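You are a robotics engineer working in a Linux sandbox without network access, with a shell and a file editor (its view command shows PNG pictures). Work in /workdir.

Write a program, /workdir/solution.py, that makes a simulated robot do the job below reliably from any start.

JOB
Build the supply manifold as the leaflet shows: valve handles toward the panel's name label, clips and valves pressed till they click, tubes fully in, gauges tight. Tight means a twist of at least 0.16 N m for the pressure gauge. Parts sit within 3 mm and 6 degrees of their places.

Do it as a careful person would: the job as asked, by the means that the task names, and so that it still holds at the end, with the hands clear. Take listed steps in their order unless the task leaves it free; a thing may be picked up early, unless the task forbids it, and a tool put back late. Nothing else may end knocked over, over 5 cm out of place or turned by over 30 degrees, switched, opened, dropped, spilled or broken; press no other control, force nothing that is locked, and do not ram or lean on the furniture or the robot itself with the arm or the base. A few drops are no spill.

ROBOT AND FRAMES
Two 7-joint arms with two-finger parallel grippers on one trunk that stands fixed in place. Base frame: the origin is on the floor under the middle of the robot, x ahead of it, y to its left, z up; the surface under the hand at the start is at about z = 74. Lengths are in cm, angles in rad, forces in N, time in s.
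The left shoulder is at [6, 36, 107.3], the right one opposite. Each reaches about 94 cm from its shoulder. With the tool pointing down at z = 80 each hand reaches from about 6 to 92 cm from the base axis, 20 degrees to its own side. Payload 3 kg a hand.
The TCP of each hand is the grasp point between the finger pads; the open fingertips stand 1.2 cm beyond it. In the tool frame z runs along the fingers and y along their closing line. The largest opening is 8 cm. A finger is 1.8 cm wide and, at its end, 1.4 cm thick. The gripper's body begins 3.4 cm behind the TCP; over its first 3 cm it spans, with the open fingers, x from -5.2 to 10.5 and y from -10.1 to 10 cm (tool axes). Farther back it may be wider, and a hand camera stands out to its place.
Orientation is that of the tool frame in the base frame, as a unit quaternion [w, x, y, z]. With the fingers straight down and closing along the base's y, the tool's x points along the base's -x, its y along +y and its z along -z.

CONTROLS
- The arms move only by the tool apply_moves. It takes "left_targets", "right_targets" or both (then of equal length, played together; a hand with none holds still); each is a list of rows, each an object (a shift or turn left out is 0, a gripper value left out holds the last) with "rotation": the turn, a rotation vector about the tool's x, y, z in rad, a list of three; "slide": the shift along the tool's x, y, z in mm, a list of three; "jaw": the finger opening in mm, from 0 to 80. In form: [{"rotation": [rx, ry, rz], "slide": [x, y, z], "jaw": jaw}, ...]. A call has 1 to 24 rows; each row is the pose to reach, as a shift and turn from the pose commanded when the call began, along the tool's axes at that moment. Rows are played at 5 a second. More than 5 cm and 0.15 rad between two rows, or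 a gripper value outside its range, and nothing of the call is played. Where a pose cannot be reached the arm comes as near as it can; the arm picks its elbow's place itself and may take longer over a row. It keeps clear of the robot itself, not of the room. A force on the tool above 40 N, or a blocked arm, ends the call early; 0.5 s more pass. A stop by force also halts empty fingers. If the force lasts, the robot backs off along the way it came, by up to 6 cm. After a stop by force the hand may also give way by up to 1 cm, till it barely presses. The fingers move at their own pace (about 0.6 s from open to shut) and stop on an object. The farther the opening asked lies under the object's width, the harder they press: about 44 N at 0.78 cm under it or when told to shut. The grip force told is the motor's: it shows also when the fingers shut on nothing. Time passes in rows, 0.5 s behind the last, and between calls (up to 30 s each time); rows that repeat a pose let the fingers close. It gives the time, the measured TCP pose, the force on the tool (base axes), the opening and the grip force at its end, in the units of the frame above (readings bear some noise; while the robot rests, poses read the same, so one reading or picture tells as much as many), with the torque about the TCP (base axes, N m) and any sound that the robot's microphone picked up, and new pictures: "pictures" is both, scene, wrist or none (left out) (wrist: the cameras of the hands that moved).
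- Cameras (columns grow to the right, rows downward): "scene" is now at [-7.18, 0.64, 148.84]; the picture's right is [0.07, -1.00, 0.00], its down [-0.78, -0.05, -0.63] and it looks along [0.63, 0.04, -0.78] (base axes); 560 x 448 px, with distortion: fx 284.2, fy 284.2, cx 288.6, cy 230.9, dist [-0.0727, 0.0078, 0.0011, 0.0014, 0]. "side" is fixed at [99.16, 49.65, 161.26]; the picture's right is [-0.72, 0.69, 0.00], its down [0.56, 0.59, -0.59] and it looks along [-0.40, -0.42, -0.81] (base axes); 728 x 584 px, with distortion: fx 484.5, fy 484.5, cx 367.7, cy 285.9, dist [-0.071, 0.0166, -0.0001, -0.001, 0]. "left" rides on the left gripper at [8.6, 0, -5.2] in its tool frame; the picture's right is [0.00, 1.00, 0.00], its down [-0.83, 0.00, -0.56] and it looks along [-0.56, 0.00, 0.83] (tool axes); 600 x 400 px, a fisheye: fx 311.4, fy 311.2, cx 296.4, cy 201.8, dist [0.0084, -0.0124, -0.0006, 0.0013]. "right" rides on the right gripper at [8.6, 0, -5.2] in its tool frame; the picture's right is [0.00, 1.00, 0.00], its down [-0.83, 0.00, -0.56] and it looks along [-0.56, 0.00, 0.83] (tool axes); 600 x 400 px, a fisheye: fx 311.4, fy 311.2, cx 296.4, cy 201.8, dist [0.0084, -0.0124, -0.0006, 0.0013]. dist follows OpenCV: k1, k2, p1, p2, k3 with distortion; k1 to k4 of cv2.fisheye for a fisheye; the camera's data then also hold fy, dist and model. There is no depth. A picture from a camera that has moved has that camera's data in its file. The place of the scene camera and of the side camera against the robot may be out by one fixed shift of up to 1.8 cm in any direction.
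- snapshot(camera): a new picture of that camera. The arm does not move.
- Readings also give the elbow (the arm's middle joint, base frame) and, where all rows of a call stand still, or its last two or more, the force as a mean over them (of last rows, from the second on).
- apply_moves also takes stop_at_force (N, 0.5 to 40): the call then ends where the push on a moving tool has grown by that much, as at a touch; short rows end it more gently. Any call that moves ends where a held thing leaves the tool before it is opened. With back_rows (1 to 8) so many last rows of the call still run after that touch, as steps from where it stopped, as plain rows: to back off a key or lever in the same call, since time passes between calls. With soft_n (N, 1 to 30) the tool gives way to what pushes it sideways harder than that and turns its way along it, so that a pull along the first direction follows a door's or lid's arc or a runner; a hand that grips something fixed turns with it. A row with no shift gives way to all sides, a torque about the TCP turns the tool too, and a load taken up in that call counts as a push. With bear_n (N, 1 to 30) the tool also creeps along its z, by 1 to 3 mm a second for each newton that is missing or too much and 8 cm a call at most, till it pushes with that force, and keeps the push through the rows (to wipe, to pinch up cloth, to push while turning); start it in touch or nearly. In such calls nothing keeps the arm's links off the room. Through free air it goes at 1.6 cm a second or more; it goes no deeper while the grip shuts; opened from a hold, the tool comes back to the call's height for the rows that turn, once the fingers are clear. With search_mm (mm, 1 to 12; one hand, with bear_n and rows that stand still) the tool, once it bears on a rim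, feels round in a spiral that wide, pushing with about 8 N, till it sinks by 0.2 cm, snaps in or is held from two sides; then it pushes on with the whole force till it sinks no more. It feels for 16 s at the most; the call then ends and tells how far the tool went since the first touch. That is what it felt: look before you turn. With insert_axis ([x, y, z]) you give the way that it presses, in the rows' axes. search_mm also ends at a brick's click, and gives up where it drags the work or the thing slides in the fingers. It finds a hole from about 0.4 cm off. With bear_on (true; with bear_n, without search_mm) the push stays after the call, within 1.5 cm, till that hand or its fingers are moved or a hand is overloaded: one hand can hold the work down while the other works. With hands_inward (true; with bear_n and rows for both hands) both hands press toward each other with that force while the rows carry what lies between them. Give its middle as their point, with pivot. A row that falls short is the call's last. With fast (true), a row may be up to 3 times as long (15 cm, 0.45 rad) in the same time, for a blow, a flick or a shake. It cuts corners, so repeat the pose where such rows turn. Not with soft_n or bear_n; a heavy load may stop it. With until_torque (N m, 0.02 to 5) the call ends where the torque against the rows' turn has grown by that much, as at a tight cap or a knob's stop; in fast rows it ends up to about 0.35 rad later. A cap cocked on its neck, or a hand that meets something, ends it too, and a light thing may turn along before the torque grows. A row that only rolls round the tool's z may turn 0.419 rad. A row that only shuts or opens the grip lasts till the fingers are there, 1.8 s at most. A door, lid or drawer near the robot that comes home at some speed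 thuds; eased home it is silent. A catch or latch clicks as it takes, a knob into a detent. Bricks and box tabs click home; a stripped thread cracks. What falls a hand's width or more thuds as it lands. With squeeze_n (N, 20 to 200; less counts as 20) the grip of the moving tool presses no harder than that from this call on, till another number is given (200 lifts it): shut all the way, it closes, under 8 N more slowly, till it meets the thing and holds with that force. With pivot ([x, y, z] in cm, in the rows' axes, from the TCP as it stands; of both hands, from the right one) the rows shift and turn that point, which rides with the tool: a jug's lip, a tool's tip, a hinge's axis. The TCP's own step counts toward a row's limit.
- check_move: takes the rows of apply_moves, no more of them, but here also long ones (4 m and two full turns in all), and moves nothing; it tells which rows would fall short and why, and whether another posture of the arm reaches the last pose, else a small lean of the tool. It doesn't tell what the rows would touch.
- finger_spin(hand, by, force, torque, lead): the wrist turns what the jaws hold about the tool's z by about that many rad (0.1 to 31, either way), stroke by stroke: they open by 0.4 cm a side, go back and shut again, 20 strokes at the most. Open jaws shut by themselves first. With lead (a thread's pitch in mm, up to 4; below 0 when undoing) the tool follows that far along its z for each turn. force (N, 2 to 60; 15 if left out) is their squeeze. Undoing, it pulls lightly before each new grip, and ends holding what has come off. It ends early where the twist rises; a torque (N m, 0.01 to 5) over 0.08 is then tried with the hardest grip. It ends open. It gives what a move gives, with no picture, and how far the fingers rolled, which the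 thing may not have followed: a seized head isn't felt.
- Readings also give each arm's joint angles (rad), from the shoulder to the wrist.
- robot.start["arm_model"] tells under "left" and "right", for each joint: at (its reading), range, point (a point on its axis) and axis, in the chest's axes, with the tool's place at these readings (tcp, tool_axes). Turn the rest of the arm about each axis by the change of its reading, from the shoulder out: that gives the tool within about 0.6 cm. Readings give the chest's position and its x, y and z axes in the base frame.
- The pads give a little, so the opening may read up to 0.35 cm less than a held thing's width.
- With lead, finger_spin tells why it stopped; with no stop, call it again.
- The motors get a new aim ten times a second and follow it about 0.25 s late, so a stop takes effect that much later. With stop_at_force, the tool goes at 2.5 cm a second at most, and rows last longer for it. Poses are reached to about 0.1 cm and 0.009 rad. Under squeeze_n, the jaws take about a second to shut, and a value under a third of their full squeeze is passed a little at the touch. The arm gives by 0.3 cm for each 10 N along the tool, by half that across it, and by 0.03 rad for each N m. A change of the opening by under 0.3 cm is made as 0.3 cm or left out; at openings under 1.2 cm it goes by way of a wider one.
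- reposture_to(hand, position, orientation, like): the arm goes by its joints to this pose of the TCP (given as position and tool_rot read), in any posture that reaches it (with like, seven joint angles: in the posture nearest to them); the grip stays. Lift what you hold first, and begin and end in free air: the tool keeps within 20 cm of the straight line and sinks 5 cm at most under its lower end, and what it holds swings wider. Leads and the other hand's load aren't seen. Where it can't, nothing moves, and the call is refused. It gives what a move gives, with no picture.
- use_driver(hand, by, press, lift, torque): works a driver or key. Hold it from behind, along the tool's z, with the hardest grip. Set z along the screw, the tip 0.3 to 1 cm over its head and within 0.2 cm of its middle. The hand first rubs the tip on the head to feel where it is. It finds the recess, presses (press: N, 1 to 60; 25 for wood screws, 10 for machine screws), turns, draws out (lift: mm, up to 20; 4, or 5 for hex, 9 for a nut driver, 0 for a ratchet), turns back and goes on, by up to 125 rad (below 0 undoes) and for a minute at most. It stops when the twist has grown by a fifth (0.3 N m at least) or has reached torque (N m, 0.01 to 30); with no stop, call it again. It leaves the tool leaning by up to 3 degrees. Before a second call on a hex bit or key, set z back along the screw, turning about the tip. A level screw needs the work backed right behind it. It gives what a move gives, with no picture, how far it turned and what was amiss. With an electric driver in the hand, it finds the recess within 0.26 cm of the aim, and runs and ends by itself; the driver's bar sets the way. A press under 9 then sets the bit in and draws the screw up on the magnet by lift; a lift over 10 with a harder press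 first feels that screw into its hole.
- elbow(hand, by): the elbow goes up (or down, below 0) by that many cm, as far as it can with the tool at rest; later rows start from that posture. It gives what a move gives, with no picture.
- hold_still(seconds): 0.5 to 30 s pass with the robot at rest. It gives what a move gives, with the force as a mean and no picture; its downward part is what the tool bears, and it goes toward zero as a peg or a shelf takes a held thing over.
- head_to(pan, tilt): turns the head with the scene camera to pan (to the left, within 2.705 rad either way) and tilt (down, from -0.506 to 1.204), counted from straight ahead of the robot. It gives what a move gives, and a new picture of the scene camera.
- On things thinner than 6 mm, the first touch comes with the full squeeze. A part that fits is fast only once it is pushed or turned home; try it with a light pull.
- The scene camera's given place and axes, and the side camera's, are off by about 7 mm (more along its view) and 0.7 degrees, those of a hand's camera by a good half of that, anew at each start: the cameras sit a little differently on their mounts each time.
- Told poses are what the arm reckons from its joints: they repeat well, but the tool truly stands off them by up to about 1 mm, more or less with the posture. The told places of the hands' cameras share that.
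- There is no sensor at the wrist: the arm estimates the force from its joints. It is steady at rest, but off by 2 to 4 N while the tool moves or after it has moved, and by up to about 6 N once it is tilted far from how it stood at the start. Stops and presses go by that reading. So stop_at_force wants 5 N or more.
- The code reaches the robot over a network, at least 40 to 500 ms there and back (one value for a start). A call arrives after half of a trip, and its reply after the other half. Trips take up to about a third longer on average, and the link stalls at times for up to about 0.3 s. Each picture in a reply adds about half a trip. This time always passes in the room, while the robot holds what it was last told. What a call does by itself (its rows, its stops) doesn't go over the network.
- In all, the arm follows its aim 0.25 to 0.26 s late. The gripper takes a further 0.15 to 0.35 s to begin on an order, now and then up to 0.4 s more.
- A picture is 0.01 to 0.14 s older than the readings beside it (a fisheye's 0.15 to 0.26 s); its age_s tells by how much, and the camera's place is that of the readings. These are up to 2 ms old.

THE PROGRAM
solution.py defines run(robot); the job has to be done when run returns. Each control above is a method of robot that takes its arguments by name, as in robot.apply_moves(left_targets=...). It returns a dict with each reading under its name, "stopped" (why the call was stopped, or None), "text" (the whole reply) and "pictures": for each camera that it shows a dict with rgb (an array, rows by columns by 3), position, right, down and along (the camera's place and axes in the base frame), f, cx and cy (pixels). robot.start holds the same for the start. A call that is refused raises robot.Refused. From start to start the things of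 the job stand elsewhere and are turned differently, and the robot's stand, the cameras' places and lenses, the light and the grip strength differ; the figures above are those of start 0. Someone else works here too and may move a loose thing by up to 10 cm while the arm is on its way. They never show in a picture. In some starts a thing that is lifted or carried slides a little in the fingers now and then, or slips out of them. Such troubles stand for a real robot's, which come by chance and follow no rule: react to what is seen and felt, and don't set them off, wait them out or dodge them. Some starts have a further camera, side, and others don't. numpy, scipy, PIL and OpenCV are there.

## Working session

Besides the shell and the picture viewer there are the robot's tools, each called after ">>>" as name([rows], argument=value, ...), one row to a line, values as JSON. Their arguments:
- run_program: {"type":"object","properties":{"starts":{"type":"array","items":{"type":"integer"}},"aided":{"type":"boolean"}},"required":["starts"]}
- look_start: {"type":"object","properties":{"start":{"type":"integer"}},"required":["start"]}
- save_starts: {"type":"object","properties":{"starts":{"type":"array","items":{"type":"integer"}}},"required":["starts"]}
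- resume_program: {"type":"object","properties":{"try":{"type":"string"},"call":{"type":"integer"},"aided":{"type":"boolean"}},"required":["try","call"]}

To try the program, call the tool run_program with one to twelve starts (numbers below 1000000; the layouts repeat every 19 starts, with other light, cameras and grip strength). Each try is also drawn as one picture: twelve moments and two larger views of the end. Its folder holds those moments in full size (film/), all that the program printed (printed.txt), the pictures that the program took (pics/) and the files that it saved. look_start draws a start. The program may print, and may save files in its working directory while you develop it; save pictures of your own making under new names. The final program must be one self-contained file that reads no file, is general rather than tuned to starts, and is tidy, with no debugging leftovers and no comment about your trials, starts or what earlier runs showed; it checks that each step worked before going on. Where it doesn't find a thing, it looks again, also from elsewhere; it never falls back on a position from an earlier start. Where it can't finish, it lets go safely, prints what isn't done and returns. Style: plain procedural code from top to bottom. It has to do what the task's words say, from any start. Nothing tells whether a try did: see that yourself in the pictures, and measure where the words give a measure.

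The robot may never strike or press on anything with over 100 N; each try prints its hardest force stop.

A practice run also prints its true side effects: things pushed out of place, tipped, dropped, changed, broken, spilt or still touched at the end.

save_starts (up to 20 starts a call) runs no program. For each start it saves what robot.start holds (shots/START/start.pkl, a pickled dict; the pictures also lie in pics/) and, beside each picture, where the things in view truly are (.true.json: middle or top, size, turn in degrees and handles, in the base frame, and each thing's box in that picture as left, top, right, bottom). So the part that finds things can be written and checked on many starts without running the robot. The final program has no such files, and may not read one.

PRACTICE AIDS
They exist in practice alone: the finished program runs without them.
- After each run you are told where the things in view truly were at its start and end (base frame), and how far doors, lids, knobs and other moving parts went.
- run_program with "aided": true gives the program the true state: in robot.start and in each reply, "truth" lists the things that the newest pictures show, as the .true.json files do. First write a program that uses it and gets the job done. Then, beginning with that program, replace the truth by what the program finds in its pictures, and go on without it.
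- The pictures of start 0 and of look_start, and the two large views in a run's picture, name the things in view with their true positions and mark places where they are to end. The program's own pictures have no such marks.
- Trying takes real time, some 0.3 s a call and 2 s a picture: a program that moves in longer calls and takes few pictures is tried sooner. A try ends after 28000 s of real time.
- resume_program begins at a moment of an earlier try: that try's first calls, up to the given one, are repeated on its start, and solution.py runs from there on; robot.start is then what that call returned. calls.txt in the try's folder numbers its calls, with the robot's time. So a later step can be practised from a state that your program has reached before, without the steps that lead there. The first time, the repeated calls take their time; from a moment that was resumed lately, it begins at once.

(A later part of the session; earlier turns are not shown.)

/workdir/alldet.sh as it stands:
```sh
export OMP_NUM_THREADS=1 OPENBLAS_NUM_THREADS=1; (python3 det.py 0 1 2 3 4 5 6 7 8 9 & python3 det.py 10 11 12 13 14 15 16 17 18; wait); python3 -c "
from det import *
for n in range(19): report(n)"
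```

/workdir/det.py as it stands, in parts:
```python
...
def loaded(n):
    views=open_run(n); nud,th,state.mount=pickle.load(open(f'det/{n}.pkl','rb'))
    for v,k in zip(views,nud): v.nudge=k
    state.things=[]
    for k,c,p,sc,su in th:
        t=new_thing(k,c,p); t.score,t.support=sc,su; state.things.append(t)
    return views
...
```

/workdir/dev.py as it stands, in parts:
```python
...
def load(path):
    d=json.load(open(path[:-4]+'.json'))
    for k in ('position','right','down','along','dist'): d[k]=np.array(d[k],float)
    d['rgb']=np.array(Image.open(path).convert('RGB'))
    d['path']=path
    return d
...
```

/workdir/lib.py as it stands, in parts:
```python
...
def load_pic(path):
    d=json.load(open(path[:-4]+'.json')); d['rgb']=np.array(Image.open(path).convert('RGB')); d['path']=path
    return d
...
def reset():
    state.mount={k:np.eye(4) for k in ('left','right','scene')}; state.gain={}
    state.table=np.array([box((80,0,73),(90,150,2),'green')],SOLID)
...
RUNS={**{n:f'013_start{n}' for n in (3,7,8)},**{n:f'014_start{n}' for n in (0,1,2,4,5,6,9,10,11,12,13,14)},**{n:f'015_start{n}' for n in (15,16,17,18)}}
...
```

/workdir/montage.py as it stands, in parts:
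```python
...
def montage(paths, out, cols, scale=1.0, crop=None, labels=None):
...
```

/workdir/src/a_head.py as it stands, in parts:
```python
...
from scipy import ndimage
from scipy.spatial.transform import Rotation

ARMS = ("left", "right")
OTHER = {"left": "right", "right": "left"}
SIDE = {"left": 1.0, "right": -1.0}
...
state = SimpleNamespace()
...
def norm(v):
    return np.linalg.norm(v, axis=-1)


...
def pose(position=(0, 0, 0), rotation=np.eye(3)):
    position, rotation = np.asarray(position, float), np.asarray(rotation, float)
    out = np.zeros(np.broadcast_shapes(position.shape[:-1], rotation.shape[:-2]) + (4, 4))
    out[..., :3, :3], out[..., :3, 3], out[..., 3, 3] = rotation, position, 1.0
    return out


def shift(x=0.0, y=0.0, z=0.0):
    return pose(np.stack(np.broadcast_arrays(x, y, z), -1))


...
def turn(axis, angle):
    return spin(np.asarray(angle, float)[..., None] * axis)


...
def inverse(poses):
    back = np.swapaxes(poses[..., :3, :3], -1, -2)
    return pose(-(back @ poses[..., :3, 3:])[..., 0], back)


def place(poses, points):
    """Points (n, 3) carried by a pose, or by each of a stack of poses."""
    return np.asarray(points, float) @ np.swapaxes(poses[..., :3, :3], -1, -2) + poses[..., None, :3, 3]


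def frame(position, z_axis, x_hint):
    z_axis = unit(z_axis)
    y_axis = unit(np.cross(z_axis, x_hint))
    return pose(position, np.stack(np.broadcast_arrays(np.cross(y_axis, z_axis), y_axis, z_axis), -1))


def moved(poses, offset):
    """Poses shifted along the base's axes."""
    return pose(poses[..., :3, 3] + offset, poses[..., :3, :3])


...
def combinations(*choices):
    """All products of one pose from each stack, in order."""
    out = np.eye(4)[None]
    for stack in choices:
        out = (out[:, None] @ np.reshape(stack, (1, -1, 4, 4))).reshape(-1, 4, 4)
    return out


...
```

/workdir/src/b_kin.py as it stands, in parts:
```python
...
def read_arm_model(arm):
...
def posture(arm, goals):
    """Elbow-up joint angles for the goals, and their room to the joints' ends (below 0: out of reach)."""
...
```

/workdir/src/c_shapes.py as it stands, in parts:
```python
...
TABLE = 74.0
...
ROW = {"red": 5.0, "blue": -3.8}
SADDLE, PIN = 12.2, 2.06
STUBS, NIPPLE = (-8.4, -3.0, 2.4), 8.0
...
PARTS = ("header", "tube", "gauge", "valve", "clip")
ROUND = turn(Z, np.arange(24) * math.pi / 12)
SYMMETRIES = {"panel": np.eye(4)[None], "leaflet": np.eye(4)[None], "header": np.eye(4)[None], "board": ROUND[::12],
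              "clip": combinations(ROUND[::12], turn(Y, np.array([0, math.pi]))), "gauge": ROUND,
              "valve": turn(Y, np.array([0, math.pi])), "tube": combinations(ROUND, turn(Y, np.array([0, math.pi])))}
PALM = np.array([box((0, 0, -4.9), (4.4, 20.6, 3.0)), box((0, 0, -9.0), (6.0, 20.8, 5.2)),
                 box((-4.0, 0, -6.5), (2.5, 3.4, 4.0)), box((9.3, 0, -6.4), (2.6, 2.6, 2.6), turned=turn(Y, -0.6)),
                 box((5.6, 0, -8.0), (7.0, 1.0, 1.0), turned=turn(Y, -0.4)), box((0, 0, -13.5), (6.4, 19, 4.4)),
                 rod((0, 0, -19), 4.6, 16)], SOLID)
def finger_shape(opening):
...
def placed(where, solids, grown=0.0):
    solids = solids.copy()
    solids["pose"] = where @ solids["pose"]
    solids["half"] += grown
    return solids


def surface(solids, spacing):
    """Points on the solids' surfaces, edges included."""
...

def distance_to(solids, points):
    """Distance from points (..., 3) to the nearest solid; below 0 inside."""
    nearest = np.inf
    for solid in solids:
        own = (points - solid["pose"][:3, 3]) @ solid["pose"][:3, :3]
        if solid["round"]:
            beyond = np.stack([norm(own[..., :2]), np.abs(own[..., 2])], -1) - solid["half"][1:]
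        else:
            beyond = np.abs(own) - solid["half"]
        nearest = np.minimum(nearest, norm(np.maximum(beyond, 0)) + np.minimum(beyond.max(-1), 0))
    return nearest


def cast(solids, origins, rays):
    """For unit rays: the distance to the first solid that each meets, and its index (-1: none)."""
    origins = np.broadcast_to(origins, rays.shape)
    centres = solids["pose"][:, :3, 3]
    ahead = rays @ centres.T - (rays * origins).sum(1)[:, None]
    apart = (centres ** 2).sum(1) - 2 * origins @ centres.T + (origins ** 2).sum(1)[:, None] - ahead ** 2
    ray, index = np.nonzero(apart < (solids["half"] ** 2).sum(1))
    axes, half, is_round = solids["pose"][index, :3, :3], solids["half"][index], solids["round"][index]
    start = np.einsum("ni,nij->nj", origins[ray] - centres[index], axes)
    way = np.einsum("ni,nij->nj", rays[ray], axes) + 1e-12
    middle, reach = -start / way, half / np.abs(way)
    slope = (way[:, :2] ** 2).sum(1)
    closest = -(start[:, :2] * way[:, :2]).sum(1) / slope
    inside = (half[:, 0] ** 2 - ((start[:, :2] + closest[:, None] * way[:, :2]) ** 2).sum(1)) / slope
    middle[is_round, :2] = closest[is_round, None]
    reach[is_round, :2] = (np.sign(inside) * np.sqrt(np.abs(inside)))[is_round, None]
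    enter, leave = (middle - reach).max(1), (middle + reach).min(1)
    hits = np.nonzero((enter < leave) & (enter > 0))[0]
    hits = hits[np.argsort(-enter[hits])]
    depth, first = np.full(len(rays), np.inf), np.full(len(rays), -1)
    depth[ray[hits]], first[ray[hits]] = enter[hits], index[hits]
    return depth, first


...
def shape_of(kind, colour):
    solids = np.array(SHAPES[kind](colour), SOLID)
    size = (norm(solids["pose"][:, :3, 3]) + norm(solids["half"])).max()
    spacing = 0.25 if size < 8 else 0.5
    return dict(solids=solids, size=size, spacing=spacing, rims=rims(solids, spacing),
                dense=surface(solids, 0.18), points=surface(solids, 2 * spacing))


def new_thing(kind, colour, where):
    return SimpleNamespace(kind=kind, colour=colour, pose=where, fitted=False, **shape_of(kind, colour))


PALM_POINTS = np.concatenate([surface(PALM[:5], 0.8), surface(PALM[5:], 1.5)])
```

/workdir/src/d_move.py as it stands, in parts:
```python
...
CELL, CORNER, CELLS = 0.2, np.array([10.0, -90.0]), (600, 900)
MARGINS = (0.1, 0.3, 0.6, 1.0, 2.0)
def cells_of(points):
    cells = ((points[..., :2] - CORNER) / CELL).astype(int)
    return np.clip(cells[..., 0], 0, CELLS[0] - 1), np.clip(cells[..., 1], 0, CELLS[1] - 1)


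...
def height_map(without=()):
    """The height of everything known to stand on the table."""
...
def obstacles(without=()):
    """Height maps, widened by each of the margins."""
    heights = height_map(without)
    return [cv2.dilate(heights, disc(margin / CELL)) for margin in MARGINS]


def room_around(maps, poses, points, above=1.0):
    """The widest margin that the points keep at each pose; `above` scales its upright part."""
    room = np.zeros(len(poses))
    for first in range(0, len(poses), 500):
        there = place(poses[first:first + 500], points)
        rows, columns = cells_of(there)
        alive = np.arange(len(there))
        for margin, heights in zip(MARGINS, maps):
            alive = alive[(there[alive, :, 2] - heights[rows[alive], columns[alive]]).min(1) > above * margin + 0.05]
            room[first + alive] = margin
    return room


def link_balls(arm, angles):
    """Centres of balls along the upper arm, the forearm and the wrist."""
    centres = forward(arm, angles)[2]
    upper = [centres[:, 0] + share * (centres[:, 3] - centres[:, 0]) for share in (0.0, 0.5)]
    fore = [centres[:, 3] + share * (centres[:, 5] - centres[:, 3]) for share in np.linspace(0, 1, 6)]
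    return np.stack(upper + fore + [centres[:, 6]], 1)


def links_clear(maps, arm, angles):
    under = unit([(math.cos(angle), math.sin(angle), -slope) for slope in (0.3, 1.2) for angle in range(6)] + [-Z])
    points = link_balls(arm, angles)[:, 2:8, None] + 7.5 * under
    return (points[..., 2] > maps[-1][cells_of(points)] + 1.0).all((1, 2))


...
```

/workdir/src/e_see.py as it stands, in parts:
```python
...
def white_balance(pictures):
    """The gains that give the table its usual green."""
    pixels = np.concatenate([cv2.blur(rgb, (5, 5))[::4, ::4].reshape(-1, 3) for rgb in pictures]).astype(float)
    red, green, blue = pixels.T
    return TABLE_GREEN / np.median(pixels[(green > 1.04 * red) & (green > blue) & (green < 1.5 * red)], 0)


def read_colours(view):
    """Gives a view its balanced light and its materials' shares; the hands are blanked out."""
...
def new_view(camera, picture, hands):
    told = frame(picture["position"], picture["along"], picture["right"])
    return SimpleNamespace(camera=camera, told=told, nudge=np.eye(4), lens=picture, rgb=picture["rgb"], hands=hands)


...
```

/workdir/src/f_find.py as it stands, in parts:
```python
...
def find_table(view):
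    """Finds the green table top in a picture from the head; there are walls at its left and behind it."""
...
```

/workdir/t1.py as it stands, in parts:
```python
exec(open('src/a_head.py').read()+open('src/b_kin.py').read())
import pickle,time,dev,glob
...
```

View /workdir/v/a.png

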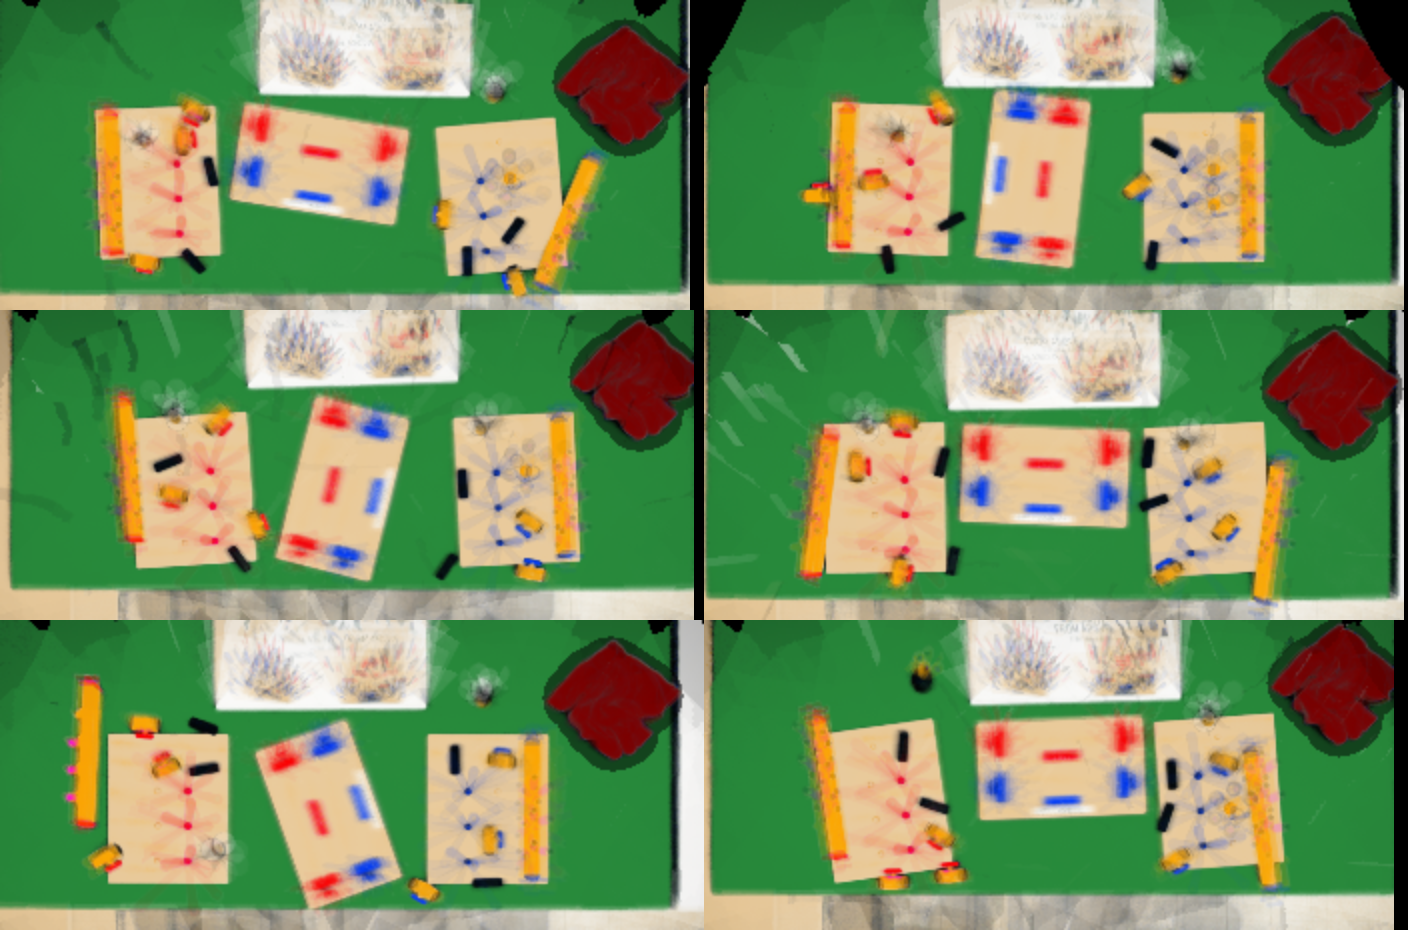

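```bash
cd /workdir
cat > src/g_grasp.py <<'E'
# ---------------------------------------------------------------- choosing grasps

SLACK = 0.45
WEIGHT = {"header": 6.0, "valve": 1.2, "gauge": 0.8, "tube": 0.1, "clip": 0.1}


def pinches(kind):
    """Where a part may be pinched: poses in its frame whose y is the closing line. Symmetric twins are left out."""
    across, lengthwise = turn(X, math.pi / 2), turn(Z, math.pi / 2)
    if kind == "header":
        return np.concatenate([shift(x=np.array([-0.3, -1.5, 1.0, -3.0, 2.4, -4.5, 4.0, -5.7, 5.4])),
                               shift(x=np.array([-0.3, -5.7, 5.0])) @ across])
    if kind == "clip":
        along = shift(y=np.array([0, 1.2, 2.2]))
        return np.concatenate([np.eye(4)[None], along @ lengthwise, along @ across])
    if kind == "valve":
        return np.concatenate([combinations(shift(z=np.array([0, 0.9, 1.9, 2.5, 2.8])), ROUND[:12]), across[None]])
    return shift(z=np.array({"gauge": [1.16, -1.2], "tube": [0, 1.5, 2.7]}[kind]))


@functools.lru_cache(None)
def grasps_for(kind):
    """Tool poses in a part's frame at which the pads hold it well, with their widths and costs."""
    depths = (0.3, 0.65, 0.8) if kind == "clip" else (0.3, 0.7)
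    skin = surface(shape_of(kind, "red")["solids"], 0.15 if kind != "header" else 0.2)
    found = []
    for tool in combinations(pinches(kind), turn(Y, np.arange(24) * math.pi / 12), shift(z=-np.array(depths))):
        x, y, z = place(inverse(tool), skin).T
        between = (np.abs(x) < 0.9) & (z > -0.55) & (z < 1.2)
        low, high = y[between].min(), y[between].max()
        beyond = np.abs(y - (low + high) / 2) - (high - low) / 2
        in_the_way = (np.abs(x) < 1.1) & (z < 1.4) & (beyond > np.where(z > -0.8, 0.12, 0.5))
        if in_the_way.any() or ((z < -3.15) & (np.abs(x) < 2.5)).any() or ((z < -4.2) & (np.abs(y) < 2)).any():
            continue
        patches = [np.stack([x, z], 1)[between & (np.abs(y - side) < 0.06)] for side in (low, high)]
        first, second = (patch.mean(0) for patch in patches)
        spread = min(np.sqrt(patch.var(0).sum()) for patch in patches)
        skew = norm(first - second) / (high - low)
        if spread > 0.2 and skew < 0.2 and max(first[1], second[1]) < 0.95:
            tool = tool @ shift(y=(low + high) / 2)
            centre = place(tool, [((first[0] + second[0]) / 2, 0, (first[1] + second[1]) / 2)])[0]
            cost = 0.25 / spread + 6 * skew + 0.04 * WEIGHT[kind] * norm(centre) / spread
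            found += [(tool @ flip, high - low, centre, cost) for flip in ROUND[::12]]
    poses, widths, centres, costs = map(np.array, zip(*found))
    return SimpleNamespace(poses=poses, widths=widths, centres=centres, costs=costs)


FINGER_POINTS = surface(finger_shape(0)[3:], 0.3)
FINGER_COSTS, PALM_COSTS = (np.inf, 2.5, 0.8, 0.2, 0.05, 0), (np.inf, 6, 2.5, 1, 0.4, 0)


def finger_room(maps, tools, openings):
    """The margin that both open fingers keep."""
    sides = [tools @ flip @ shift(y=openings / 2) for flip in ROUND[::12]]
    return np.minimum(*[room_around(maps, side, FINGER_POINTS, above=0) for side in sides])


def access(thing, where, others, usable=True, steepest=0.9):
    """For each arm, symmetric twin and grasp: the cost of coming down on a part that is at `where`."""
    grasps, twins = grasps_for(thing.kind), SYMMETRIES[thing.kind]
    tools = combinations(where @ twins, grasps.poses)
    openings = np.minimum(np.tile(grasps.widths, len(twins)) + 2 * SLACK, 8)
    lean = np.arccos(np.clip(-tools[:, 2, 2], -1, 1))
    costs = 1.5 * lean ** 2 + 0.3 * lean + 3 * np.abs(tools[:, 2, 1])
    alive = np.nonzero((lean < steepest) & (np.abs(tools[:, 2, 1]) < 0.45) & np.resize(usable, len(tools)))[0]
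    own = np.full(CELLS, -np.inf, np.float32)
    points = place(where, thing.dense)
    np.maximum.at(own, cells_of(points), points[:, 2].astype(np.float32))
    alive = alive[finger_room([own], tools[alive], openings[alive]) > 0]
    costs[alive] += np.interp(finger_room(others, tools[alive], openings[alive]), (0, *MARGINS), FINGER_COSTS)
    alive = alive[np.isfinite(costs[alive])]
    costs[alive] += np.interp(room_around(others, tools[alive], PALM_POINTS), (0, *MARGINS), PALM_COSTS)
    alive = alive[np.isfinite(costs[alive])]
    found = {}
    for arm in ARMS:
        found[arm] = np.full(len(tools), np.inf)
        if len(alive):
            found[arm][alive] = costs[alive] + strain(arm, tools[alive], others)
        found[arm] = found[arm].reshape(len(twins), -1)
    return found


def strain(arm, tools, maps):
    """The cost of reaching poses: it grows toward the joints' ends and across the other arm's side."""
    angles, room = posture(arm, tools)
    reachable = (room > 0.06) & links_clear(maps, arm, angles)
    crossing = np.maximum(0, -SIDE[arm] * tools[:, 1, 3]) / 40
    return np.where(reachable, 0.08 / np.maximum(room, 0.03) + crossing, np.inf)


def mountable(kind):
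    """Which grasps can press a part home, or turn it, without twisting it in the fingers."""
    grasps = grasps_for(kind)
    if kind == "header":
        return np.abs(grasps.poses[:, 2, 1]) < 0.1
    centred = norm(grasps.centres[:, :2]) < (0.7 if kind == "valve" else 0.35)
    return centred & (grasps.poses[:, 2, 2] < -0.999) & (grasps.widths > 3) if kind == "gauge" else centred


def hands_apart(giver, giver_width, taker, taker_width):
    """How near two hands come while one takes over from the other; the poses are in the part's frame."""
    nearest = np.inf
    for still, still_width, moving, moving_width in ((giver, giver_width, taker, taker_width),
                                                     (taker, taker_width, giver, giver_width)):
        solids = placed(still, np.concatenate([finger_shape(still_width), PALM]))
        fingers = place(ROUND[::12] @ shift(y=moving_width / 2 + SLACK), FINGER_POINTS[::5]).reshape(-1, 3)
        path = moving @ shift(z=-np.array([0, 1.5, 3.5]))
        nearest = min(nearest, distance_to(solids, place(path, PALM_POINTS[::4])).min(),
                      distance_to(solids, place(path, fingers)).min() + 1.0)
    return nearest


def meeting_pose(holds, maps):
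    """A pose of the part, over the table, that both arms reach with their grasps; None if there is none."""
    first, second = (holds[arm][:3, 2] for arm in ARMS)
    between = frame((0, 0, 0), -(first + second) + 0.01 * holds["left"][:3, 0], second - first)
    chance = np.random.default_rng(0)
    count = 400
    turns = (turn(Z, math.pi / 2 + chance.uniform(-0.7, 0.7, count)) @ turn(Y, chance.uniform(-0.6, 0.6, count))
             @ turn(X, chance.uniform(-1, 1, count) * (1.2 if first @ second > -0.9 else math.pi)))
    spots = np.stack([state.front + chance.uniform(12, 28, count), chance.uniform(-14, 14, count),
                      TABLE + chance.uniform(18, 34, count)], 1)
    poses = moved(turns @ inverse(between), spots)
    costs, angles = 0.05 * (spots[:, 2] - TABLE), {}
    for arm in ARMS:
        tools = poses @ holds[arm]
        angles[arm], room = posture(arm, tools)
        room = np.minimum(room, posture(arm, tools @ shift(z=-6))[1])
        clear = (room > 0.12) & links_clear(maps, arm, angles[arm])
        for back in (0, 6):
            clear[clear] = room_around(maps, tools[clear] @ shift(z=-back), PALM_POINTS[::3], above=1.5) >= 2
        costs = costs + np.where(clear, 0.3 / np.maximum(room, 0.1) + np.maximum(0, tools[:, 2, 2]), np.inf)
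    elbows = [link_balls(arm, angles[arm])[:, :8] for arm in ARMS]
    costs[norm(elbows[0][:, :, None] - elbows[1][:, None]).min((1, 2)) < 22] = np.inf
    return poses[costs.argmin()] if np.isfinite(costs.min()) else None


def best_few(costs, count):
    order = np.argsort(costs, kind="stable")[:count]
    return order[np.isfinite(costs[order])]


def plan_handover(kind, giver, offers, offer_widths, offer_costs, wishes, limit=np.inf):
    """The best way for the other arm to take a part over; `wishes` are the costs of its grasps after that."""
    grasps, twins, maps = grasps_for(kind), SYMMETRIES[kind], obstacles()
    offered, wished = best_few(offer_costs, 60), best_few(wishes, 40)
    takes = combinations(twins, grasps.poses[wished])
    facing = offers[offered, :3, 2] @ takes[:, :3, 2].T
    apart = norm(place(offers[offered], [(0, 0, -7)]) - place(takes, [(0, 0, -7)])[:, 0])
    costs = offer_costs[offered, None] + np.tile(wishes[wished], len(twins)) + 0.1 * np.maximum(0, 16 - apart)
    costs[(facing > 0.6) | (apart < 10)] = np.inf
    best = None
    for pair in best_few(costs.ravel(), 500):
        one, two = np.unravel_index(pair, costs.shape)
        if costs[one, two] > limit - 0.3:
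            break
        offer, wish = offered[one], wished[two % len(wished)]
        room = hands_apart(offers[offer], offer_widths[offer], takes[two], grasps.widths[wish])
        cost = costs[one, two] + (np.interp(room, (1.2, 1.6, 2.5), (2, 0.5, 0)) if room > 1.2 else np.inf)
        meeting = meeting_pose({giver: offers[offer], OTHER[giver]: takes[two]}, maps) if cost < limit else None
        if meeting is not None:
            limit = cost
            best = SimpleNamespace(cost=cost, offer=offer, grasp=takes[two], width=grasps.widths[wish],
                                   index=wish, meeting=meeting, room=room)
    return best


def mount_costs(thing, seat):
    """For each arm and grasp, the cost of putting a part on its seat."""
    found = access(thing, seat, obstacles([thing]), mountable(thing.kind), 0.82)
    return {arm: 2 * costs.min(0) + grasps_for(thing.kind).costs for arm, costs in found.items()}


def plan_pick(thing, wishes):
    """The arm and the grasp with which to pick a part up, with a handover only where that is needed."""
    grasps, twins = grasps_for(thing.kind), SYMMETRIES[thing.kind]
    plans = []
    picks = access(thing, thing.pose, obstacles([thing]))
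    for arm, costs in picks.items():
        twin, index = np.unravel_index((costs + wishes[arm]).argmin(), costs.shape)
        plans.append((costs[twin, index] + wishes[arm][index], arm, twin, index, None))
    for arm, costs in picks.items():
        limit = min(plan[0] for plan in plans) - HANDOVER_COST
        way = plan_handover(thing.kind, arm, grasps.poses, grasps.widths, costs.min(0) + grasps.costs,
                            wishes[OTHER[arm]], limit)
        if way:
            plans.append((way.cost + HANDOVER_COST, arm, costs[:, way.offer].argmin(), way.offer, way))
    cost, arm, twin, index, way = min(plans, key=lambda plan: plan[0])
    if not np.isfinite(cost):
        return None
    return SimpleNamespace(cost=cost, arm=arm, grasp=twins[twin] @ grasps.poses[index], width=grasps.widths[index],
                           index=index, way=way)


HANDOVER_COST = 3.0
E
cat > t14.py <<'E'
from det import *
def world(n):
    if not hasattr(state,'model'):
        st=pickle.load(open('shots/3/start.pkl','rb')); state.reply=st; state.model={a:read_arm_model(a) for a in ARMS}
    reset(); f=sorted(glob.glob(f'/workdir/runs/{RUNS[n]}/pics/*_scene.png'))[-1]
    v=new_view('scene',load_pic(f),None); state.gain['scene']=white_balance([v.rgb]); read_colours(v); find_table(v)
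    nud,th,state.mount=pickle.load(open(f'det/{n}.pkl','rb')); state.things=[new_thing(*t[:3]) for t in th]; state.holds={}
    state.ground=np.full(CELLS,TABLE,np.float32); state.ground[:,CORNER[1]+CELL*np.arange(CELLS[1])>state.left-1]=200
    for t in state.things: t.mounted=False
def steps():
    out=[('header',c,shift(0,ROW[c],4.13)) for c in ROW]
    out+=[('clip',None,shift(e*SADDLE,ROW[c],6.23)) for c in ROW for e in (-1,1)]
    out+=[('gauge',None,shift(NIPPLE,ROW[c],8.1)) for c in ROW]
    for c in ROW: out+=[('valve',c,shift(u,ROW[c],9.0)) for u in STUBS[::-1]]+[('tube',c,shift(u,ROW[c],13.7)) for u in STUBS]
    return out
if __name__=='__main__':
    for k in PARTS:
        t=time.time(); g=grasps_for(k); print(k,len(g.poses),mountable(k).sum(),round(time.time()-t,1),end='; ')
    print()
    for n in map(int,sys.argv[1:]):
        world(n); panel=[t for t in state.things if t.kind=='panel'][0]; t0=time.time(); out=[]
        for kind,col,seat in steps():
            c=[t for t in state.things if t.kind==kind and t.colour==col and not t.mounted]
            if not c: out.append(f'{kind}:none'); continue
            w=mount_costs(c[0],panel.pose@seat); P=[(plan_pick(t,w),t) for t in c]; ok=[p for p in P if p[0]]
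            if ok:
                p,t=min(ok,key=lambda p:p[0].cost); lean=math.degrees(math.acos(-(t.pose@p.grasp)[2,2]))
                out.append(f"{kind[0]}{p.arm[0].upper()}{p.cost:.0f}/{lean:.0f}"+(f"h{p.way.room:.1f}" if p.way else ''))
            else:
                t=c[0]; a=access(t,t.pose,obstacles([t])); out.append(f"{kind}:FAIL(mount {[round(x.min(),1) for x in w.values()]} pick {[round(x.min(),1) for x in a.values()]} {np.round(t.pose[:3,3])})")
            t.pose=panel.pose@seat; t.mounted=True
        print(n,round(time.time()-t0),' '.join(out),flush=True)
E
export OMP_NUM_THREADS=1 OPENBLAS_NUM_THREADS=1; bash alldet.sh | grep -v '| $'; timeout 250 python3 t14.py 3
```

```text
3 24 w0.22 leaf z0.4 header:0.59 valve:0.58 | red tube [ 0.   0.  -0.3] tilt 0/0
6 24 w0.24 leaf z0.3 valve:0.57 | red tube [ 0.1 -0.  -0.3] tilt 0/0 ; bracket clip [ 0.1  0.  -0.1] tilt 12/0
9 24 w0.25 leaf z0.3  | bracket clip [ 0.  -0.  -0.1] tilt 26/34
12 24 w0.16 leaf z0.4  | red tube [-0.  -0.  -0.3] tilt 1/0
15 24 w0.18 leaf z0.3 valve:0.57 | bracket clip [ 0.1  0.  -0. ] tilt 26/0
17 24 w0.17 leaf z0.3  | bracket clip [ 0.1  0.  -0.1] tilt 6/0
header 136 92 0.2; tube 216 216 0.0; gauge 132 4 0.0; valve 2920 2898 0.6; clip 884 368 0.1; 
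3 78 hL3/0 hR8/15 cL2/1 cR2/2 cR7/1h1.9 cL8/8h1.2 gR1/2 gL1/2 vL1/0 vL1/1 valve:FAIL(mount [1.0, 1.6] pick [2.0, 1.7] [40. 35. 75.]) tL1/0 tL1/0 tL1/0 vR6/17h2.3 vR7/15h2.7 vR6/5h2.5 tR1/0 tR1/0 tR1/0
```

```bash
cd /workdir && python3 - <<'E'
s=open('src/g_grasp.py').read()
s=s.replace('''depths = (0.3, 0.65, 0.8) if kind == "clip" else (0.3, 0.7)''','''depths = {"clip": (0.3, 0.65, 0.85), "header": (0.3, 0.8, 1.3)}.get(kind, (0.3, 0.7))''')
s=s.replace("(np.inf, 6, 2.5, 1, 0.4, 0)","(np.inf, 5, 1.3, 0.45, 0.15, 0)")
open('src/g_grasp.py','w').write(s)
E
export OMP_NUM_THREADS=1 OPENBLAS_NUM_THREADS=1; python3 -m cProfile -s cumtime t14.py 3 | head -32 | cut -c1-260
```

```text
header 244 168 0.3; tube 216 216 0.0; gauge 132 4 0.0; valve 2920 2898 0.8; clip 884 368 0.1; 
3 101 hL2/0 hR2/1 cL2/1 cR1/2 cR6/1h1.9 cL7/8h1.3 gR1/2 gL1/2 vL1/0 vL1/1 valve:FAIL(mount [1.0, 1.6] pick [1.8, 1.6] [40. 35. 75.]) tL1/0 tL1/0 tL1/0 vR6/17h2.3 vR6/15h2.7 vL7/5h2.5 tR1/0 tR1/0 tR1/0
         14533026 function calls (14515891 primitive calls) in 103.466 seconds

   Ordered by: cumulative time

   ncalls  tottime  percall  cumtime  percall filename:lineno(function)
    428/1    0.004    0.000  103.469  103.469 {built-in method builtins.exec}
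        1    0.003    0.003  103.469  103.469 t14.py:1(<module>)
       39    0.007    0.000   91.350    2.342 g_grasp.py:174(plan_pick)
       78    0.230    0.003   75.301    0.965 g_grasp.py:143(plan_handover)
     9266    0.522    0.000   65.692    0.007 g_grasp.py:100(hands_apart)
    37064   15.982    0.000   59.218    0.002 c_shapes.py:120(distance_to)
  1104472   39.409    0.000   39.409    0.000 {method 'reduce' of 'numpy.ufunc' objects}
   488982    0.231    0.000   26.998    0.000 {method 'max' of 'numpy.ndarray' objects}
   488982    0.142    0.000   26.767    0.000 _methods.py:41(_amax)
       60    0.063    0.001   23.608    0.393 g_grasp.py:58(access)
      440    9.138    0.021   19.030    0.043 d_move.py:34(room_around)
   524889    0.450    0.000   16.139    0.000 a_head.py:29(norm)
   524889    3.469    0.000   15.629    0.000 _linalg.py:2623(norm)
      260    0.048    0.000   10.241    0.039 b_kin.py:47(posture)
       20    0.004    0.000    9.376    0.469 g_grasp.py:168(mount_costs)
      260    0.628    0.002    9.261    0.036 b_kin.py:28(track)
      120    0.032    0.000    8.525    0.071 g_grasp.py:52(finger_room)
       35    0.039    0.001    6.723    0.192 g_grasp.py:113(meeting_pose)
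      120    0.006    0.000    6.481    0.054 g_grasp.py:83(strain)
     4455    4.527    0.001    6.145    0.001 d_move.py:7(cells_of)
    66943    5.711    0.000    5.877    0.000 a_head.py:70(place)
     3120    1.073    0.000    4.672    0.001 a_head.py:60(turn_vector)
      138    0.004    0.000    4.367    0.032 d_move.py:28(obstacles)
     3380    3.457    0.001    4.270    0.001 b_kin.py:13(forward)
   151028    0.375    0.000    3.552    0.000 a_head.py:45(shift)
```

```bash
cd /workdir && python3 - <<'E'
s=open('src/c_shapes.py').read()
a=s.index('def distance_to'); b=s.index('def cast')
s=s[:a]+'''def distance_to(solids, points):
    """Distance from points (..., 3) to the nearest solid; below 0 inside."""
    flat, back = np.float32(points).reshape(-1, 3).T, np.float32(inverse(solids["pose"]))
    own = np.abs(back[:, :3, :3] @ flat + back[:, :3, 3:])
    own[solids["round"], 0], own[solids["round"], 1] = np.hypot(*own[solids["round"], :2].swapaxes(0, 1)), 0
    beyond = own - np.float32(solids["half"])[..., None]
    distances = np.sqrt((np.maximum(beyond, 0) ** 2).sum(1)) + np.minimum(beyond.max(1), 0)
    return distances.min(0).reshape(np.shape(points)[:-1])


'''+s[b:]
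open('src/c_shapes.py','w').write(s)
s=open('src/g_grasp.py').read()
s=s.replace('''def hands_apart(''','''def hand_balls(tools, widths):
    """Centres and radii of balls that lie within the hands."""
    fingers = np.array([(0, side * y, z) for side in (-1, 1) for y, z in ((0.75, 0.3), (1.4, -1.1), (1.7, -2.5))])
    body = np.array([(0, y, -5.6) for y in range(-8, 9, 2)] + [(0, y, -9) for y in (-7, -2.5, 2.5, 7)]
                    + [(-3.5, 0, -6.4), (9.3, 0, -6.4)])
    fingers = fingers + np.sign(fingers) * Y * widths[:, None, None] / 2
    centres = np.concatenate([place(tools, fingers), place(tools, body)], 1)
    return np.float32(centres), np.float32([0.4] * 6 + [2.3] * 9 + [3.0] * 4 + [1.8, 1.5])


def hands_apart(''')
a=s.index('    offered, wished = best_few'); b=s.index('        one, two = np.unravel_index')
s=s[:a]+'''    offered, wished = best_few(offer_costs, 250), best_few(wishes, 240 // len(twins))
    if not len(offered) or not len(wished) or offer_costs.min() + wishes.min() > limit:
        return None
    takes = combinations(twins, grasps.poses[wished])
    giving, radii = hand_balls(offers[offered], offer_widths[offered])
    taking = hand_balls(takes, np.tile(grasps.widths[wished], len(twins)) + SLACK)[0]
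    rough = np.array([(cdist(balls, taking.reshape(-1, 3)) - radii[:, None]).min(0) for balls in giving])
    rough = (rough.reshape(len(offered), len(takes), -1) - radii).min(2)
    costs = offer_costs[offered, None] + np.tile(wishes[wished], len(twins)) + np.interp(rough, (1.2, 2.6), (1.5, 0))
    costs[(offers[offered, :3, 2] @ takes[:, :3, 2].T > 0.6) | (rough < 1.2)] = np.inf
    best = None
    for pair in best_few(costs.ravel(), 150):
'''+s[b:]
s=s.replace("np.interp(room, (1.2, 1.6, 2.5), (2, 0.5, 0)) if room > 1.2","np.interp(room, (1.25, 1.6, 2.2), (1.5, 0.4, 0)) if room > 1.25")
open('src/g_grasp.py','w').write(s)
s=open('src/a_head.py').read().replace("from scipy.spatial.transform","from scipy.spatial.distance import cdist\nfrom scipy.spatial.transform"); open('src/a_head.py','w').write(s)
s=open('src/d_move.py').read()
s=s.replace('''    cells = ((points[..., :2] - CORNER) / CELL).astype(int)
    return np.clip(cells[..., 0], 0, CELLS[0] - 1), np.clip(cells[..., 1], 0, CELLS[1] - 1)
''','''    return tuple(np.clip((points[..., axis] - CORNER[axis]) / CELL, 0, CELLS[axis] - 1).astype(int) for axis in (0, 1))
''')
s=s.replace('''        there = place(poses[first:first + 500], points)
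        rows, columns = cells_of(there)
        alive = np.arange(len(there))
        for margin, heights in zip(MARGINS, maps):
            alive = alive[(there[alive, :, 2] - heights[rows[alive], columns[alive]]).min(1) > above * margin + 0.05]
''','''        part = np.float32(poses[first:first + 500, :3])
        there = (part[..., :3] @ np.float32(points).T + part[..., 3:]).swapaxes(1, 2)
        rows, columns = cells_of(there)
        cells, alive = rows * CELLS[1] + columns, np.arange(len(there))
        for margin, heights in zip(MARGINS, maps):
            alive = alive[(there[alive, :, 2] - heights.take(cells[alive])).min(1) > above * margin + 0.05]
''')
open('src/d_move.py','w').write(s)
E
export OMP_NUM_THREADS=1 OPENBLAS_NUM_THREADS=1; (python3 t14.py 0 1 2 3 4 5 6 7 8 9 > a.txt & python3 t14.py 10 11 12 13 14 15 16 17 18 >b.txt; wait); cat a.txt; tail -n+2 b.txt
```

```text
header 244 168 0.2; tube 216 216 0.0; gauge 132 4 0.0; valve 2920 2898 0.6; clip 884 368 0.1; 
0 17 hL7/15h2.6 hR2/1 cR2/4 cR2/1 cL3/7 cL5/1h1.9 gL1/1 gR1/2 vL6/16h2.4 vL6/8h2.5 valve:FAIL(mount [1.0, 1.1] pick [0.4, inf] [74. 35. 75.]) tL1/0 tL1/0 tL1/0 vR6/5h3.6 vR7/4h1.9 vR9/1h1.3 tR1/0 tR1/0 tR1/0
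1 17 hL1/0 hR5/15 cL1/0 cL2/0 cR7/2h1.9 cL6/30h2.6 gL1/2 gR1/2 vL5/45 vL6/18h2.2 valve:FAIL(mount [1.0, 1.1] pick [1.7, inf] [42. 37. 75.]) tL1/0 tL1/0 tL1/0 vR1/0 vR2/0 vL6/16h2.1 tR1/0 tR1/0 tR1/0
2 17 header:FAIL(mount [1.0, 0.7] pick [inf, inf] [56. 40. 76.]) hR5/15 cL1/1 cR2/4 cR6/1h3.0 clip:FAIL(mount [2.0, 1.1] pick [inf, inf] [ 37. -34.  75.]) gR1/2 gL2/2 vL5/16h2.0 vL5/17h3.3 vL7/6h2.5 tL1/0 tL1/0 tR1/0 vR1/0 vR2/0 vR7/6h1.9 tR1/0 tR1/0 tR1/0
3 21 hL2/0 hR2/1 cL2/1 cR1/2 cR6/1h1.9 cL8/8h1.3 gR1/2 gL1/2 vL1/0 vL1/1 valve:FAIL(mount [1.0, 1.6] pick [1.8, 1.6] [40. 35. 75.]) tL1/0 tL1/0 tL1/0 vR5/17h2.3 vR6/5h2.3 vR6/1h2.1 tR1/0 tR1/0 tR1/0
4 18 hL2/0 hR5/15 cR2/13 cL2/16 cR7/1h1.9 cL2/13 gL1/3 gauge:FAIL(mount [0.6, 1.3] pick [inf, 0.8] [ 89. -22.  76.]) vL5/9h2.9 vL6/17h2.9 vL6/17h2.1 tL1/0 tL1/0 tL1/0 vR2/0 vR4/0 vR6/14h1.6 tL1/0 tR2/15 tR1/0
5 18 hL1/1 hR3/7 cL2/0 cR1/12 cR7/13h1.9 clip:FAIL(mount [1.2, 1.0] pick [inf, inf] [ 55. -31.  75.]) gL1/3 gR1/2 vL6/8h2.9 vL7/10h4.1 vL8/17h3.1 tL1/0 tL1/0 tL1/0 vR2/0 vR6/14h2.7 vR7/1h3.8 tL1/0 tR1/0 tR1/0
6 17 hL1/0 hR3/0 cL2/3 clip:FAIL(mount [1.2, 1.4] pick [inf, inf] [ 46. -15.  75.]) clip:FAIL(mount [1.0, 1.6] pick [inf, inf] [ 51. -26.  75.]) clip:FAIL(mount [1.3, 1.8] pick [inf, inf] [56. 33. 75.]) gL1/3 gR2/2 vL6/45 vL6/8h2.1 valve:FAIL(mount [1.0, 1.1] pick [2.4, inf] [35. 45. 75.]) tL1/0 tL1/0 tL1/0 vR6/18h2.3 vR6/5h2.7 vR9/32h1.3 tL1/0 tL1/0 tL1/0
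7 19 header:FAIL(mount [inf, 1.1] pick [0.1, inf] [68. 34. 76.]) hR3/0 cR2/0 cR2/3 cL5/0h1.9 cL14/0h1.4 gR1/2 gL5/30h2.0 vL6/6h3.8 vL6/1h1.7 vR10/31h1.3 tR1/0 tR1/0 tR2/15 vR1/0 vR7/17h2.5 vR6/11h3.6 tR1/0 tR1/0 tR1/0
8 17 hL2/0 hR2/1 cL5/2h1.9 cR3/2 clip:FAIL(mount [1.5, 1.1] pick [inf, inf] [ 52. -32.  75.]) clip:FAIL(mount [1.9, 1.0] pick [1.8, 1.9] [53.  6. 75.]) gR1/1 gL2/3 vL1/1 vL1/0 vL6/17h2.2 tL1/0 tL1/0 tL1/0 vR1/0 vR7/22h2.3 vR10/15h1.3 tR1/0 tR1/0 tR1/0
9 17 hL6/1 hR2/0 cL6/1h1.9 clip:FAIL(mount [inf, 1.0] pick [inf, inf] [ 69. -35.  75.]) clip:FAIL(mount [1.0, 1.0] pick [inf, inf] [ 60. -33.  75.]) clip:FAIL(mount [4.7, 1.0] pick [inf, inf] [75.  7. 75.]) gauge:FAIL(mount [inf, 0.6] pick [inf, 0.8] [ 90. -47.  76.]) gauge:FAIL(mount [inf, 0.6] pick [0.3, inf] [81. 16. 77.]) vR3/15 vL6/16h1.7 vL7/5h1.6 tL1/0 tR1/0 tR1/0 vR7/18h2.4 vR7/30h2.0 vR6/7h2.0 tR1/0 tR1/0 tR1/0
10 19 hL1/0 hR2/0 cL2/1 cR2/14 cL7/15h2.8 clip:FAIL(mount [1.1, 1.3] pick [inf, inf] [ 45. -34.  75.]) gL1/2 gR5/0h2.1 vL5/1h3.3 vL5/3h2.5 valve:FAIL(mount [1.2, 1.0] pick [1.1, inf] [63. 45. 75.]) tL1/0 tL1/0 tL1/0 vR5/16h1.9 vR6/18h3.4 vR9/16h1.3 tR1/0 tR1/0 tR1/0
11 18 hL1/0 hR2/0 cL1/1 cR2/1 cR2/4 cL7/2 gL1/2 gR1/2 vL6/16h1.9 vL6/18h2.2 valve:FAIL(mount [1.1, 1.4] pick [0.4, 1.0] [50. 18. 76.]) tL1/0 tL1/0 tL1/0 vR1/0 vR6/3h2.3 vL10/31h1.4 tR1/0 tR1/0 tR1/0
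12 17 hL1/0 hR2/0 cR2/0 cL2/0 cR3/7 clip:FAIL(mount [1.0, 1.1] pick [inf, inf] [ 58. -42.  74.]) gR1/2 gL5/0h2.4 vL6/7h2.5 vL6/5h2.1 valve:FAIL(mount [1.4, 1.0] pick [1.5, inf] [58. 39. 76.]) tL1/0 tL1/1 tL1/0 vR6/11h2.9 vR7/18h2.0 vR8/11h1.3 tR1/0 tR1/0 tR1/0
13 17 hL1/0 hR4/0 cL2/1 cR1/3 cL3/10 cL7/8 gL5/15h1.8 gauge:FAIL(mount [0.7, 1.2] pick [inf, 0.3] [ 86. -27.  76.]) vL6/6h3.6 vL6/10h3.3 valve:FAIL(mount [1.1, 1.3] pick [0.5, inf] [69. 37. 76.]) tL1/0 tL1/0 tL1/0 vR2/0 vR3/0 vL4/15 tL2/0 tR2/0 tR1/0
14 17 hL2/0 hR2/0 cR3/1 cL3/0 clip:FAIL(mount [1.5, 1.1] pick [inf, inf] [61.  8. 75.]) clip:FAIL(mount [2.1, 1.0] pick [inf, inf] [ 57. -56.  74.]) gR1/2 gR1/2 vL1/1 vL6/5h3.1 vL7/46h3.5 tL1/0 tL1/0 tL1/0 vR6/5h3.1 vR8/34h2.5 vR6/17h2.2 tR1/0 tR1/0 tR1/0
15 16 hL2/0 hR2/0 cR2/0 cL2/1 cR10/1h3.0 clip:FAIL(mount [1.4, 1.2] pick [inf, inf] [46. 20. 75.]) gR1/2 gL1/2 vR6/44 vL7/13h1.7 valve:FAIL(mount [2.1, 1.0] pick [1.1, inf] [68. 25. 75.]) tR1/0 tR1/0 tR2/0 vR6/18h3.3 valve:FAIL(mount [1.9, 1.6] pick [inf, inf] [ 36. -42.  75.]) vL11/16h1.3 tR1/0 tR1/0 tR1/0
16 17 header:FAIL(mount [0.9, 2.0] pick [inf, inf] [61. 54. 76.]) hR2/0 cL1/0 cR1/1 cL2/0 cR2/0 gL1/3 gR1/2 vL6/5h3.6 vL7/18h3.1 vL8/6h3.4 tL1/0 tL1/0 tL1/0 vR5/4h2.6 vR6/4h2.6 vR6/6h3.3 tL1/0 tL1/0 tR1/0
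17 16 hL5/0 hR3/0 cL2/6 cL14/1h1.4 clip:FAIL(mount [1.2, 1.7] pick [inf, inf] [ 56. -34.  75.]) clip:FAIL(mount [1.4, 1.1] pick [inf, inf] [ 34. -32.  75.]) gR1/2 gL1/2 vL5/3h2.5 vL7/10h3.7 valve:FAIL(mount [1.0, 1.5] pick [1.2, inf] [48. 54. 75.]) tL1/0 tL1/0 tL1/15 vR2/0 vR6/18h3.6 vR9/30h1.3 tR1/0 tR1/0 tL1/0
18 19 header:FAIL(mount [0.7, 0.9] pick [inf, inf] [57. 47. 76.]) hR2/0 cR2/0 cL3/1 clip:FAIL(mount [1.2, 1.1] pick [inf, inf] [ 52. -20.  75.]) cR8/31h2.6 gL1/2 gR1/2 vL1/0 vL7/45h3.6 vL8/12h1.6 tL1/0 tL1/0 tL1/0 vR6/15h2.2 vR7/3h1.8 vR7/1h1.8 tR1/0 tR1/0 tR1/0
```

```bash
cd /workdir && cat > t15.py <<'E'
from t14 import *
def topview(centre,r=16,target=None,tool=None,width=None):
    h=height_map(); i,j=cells_of(np.array(centre)); k=int(r/CELL); h=np.pad(h,k,constant_values=74)[i:i+2*k,j:j+2*k]-74
    im=cv2.applyColorMap((np.clip(h/9,0,1)**0.6*255).astype(np.uint8),cv2.COLORMAP_TURBO)[...,::-1]; s=2.2
    im=cv2.resize(np.ascontiguousarray(im[::-1,::-1]),None,fx=s,fy=s,interpolation=0)
    def dots(P,c):
        for p in P: cv2.circle(im,(int((r-(p[1]-centre[1]))/CELL*s),int((r-(p[0]-centre[0]))/CELL*s)),0,c,-1)
    if target is not None: dots(place(target.pose,target.points),(255,255,255))
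    if tool is not None: dots(place(tool,np.concatenate([PALM_POINTS[PALM_POINTS[:,2]>-9],surface(finger_shape(width),0.4)])),(0,0,0))
    return im
if __name__=='__main__':
    ims=[];lab=[]
    for n,k,p in ((2,'clip',(37,-34)),(5,'clip',(55,-31)),(6,'clip',(46,-15)),(6,'clip',(51,-26)),(6,'clip',(56,33)),(8,'clip',(52,-32)),(9,'clip',(69,-35)),(9,'clip',(60,-33)),(9,'clip',(75,7)),(10,'clip',(45,-34)),(12,'clip',(58,-42)),(14,'clip',(61,8)),(14,'clip',(57,-56)),(15,'clip',(46,20)),(17,'clip',(56,-34)),(17,'clip',(34,-32)),(18,'clip',(52,-20)),(15,'valve',(36,-42)),(2,'header',(56,40)),(16,'header',(61,54))):
        world(n); panel=[t for t in state.things if t.kind=='panel'][0]
        if k!='header':
            for t in state.things:
                if t.kind=='header': t.pose=panel.pose@shift(0,ROW[t.colour],4.13)
        t=min([t for t in state.things if t.kind==k],key=lambda t:norm(t.pose[:2,3]-p))
        ims.append(topview(t.pose[:3,3],16,t)); lab.append(f'{n} {k} z{t.pose[2,3]-74:.2f} up {np.round(t.pose[2,:3],2)}')
    montage(ims,'v/a.png',5,labels=lab)
E
python3 t15.py
```

```text
(no output)
```

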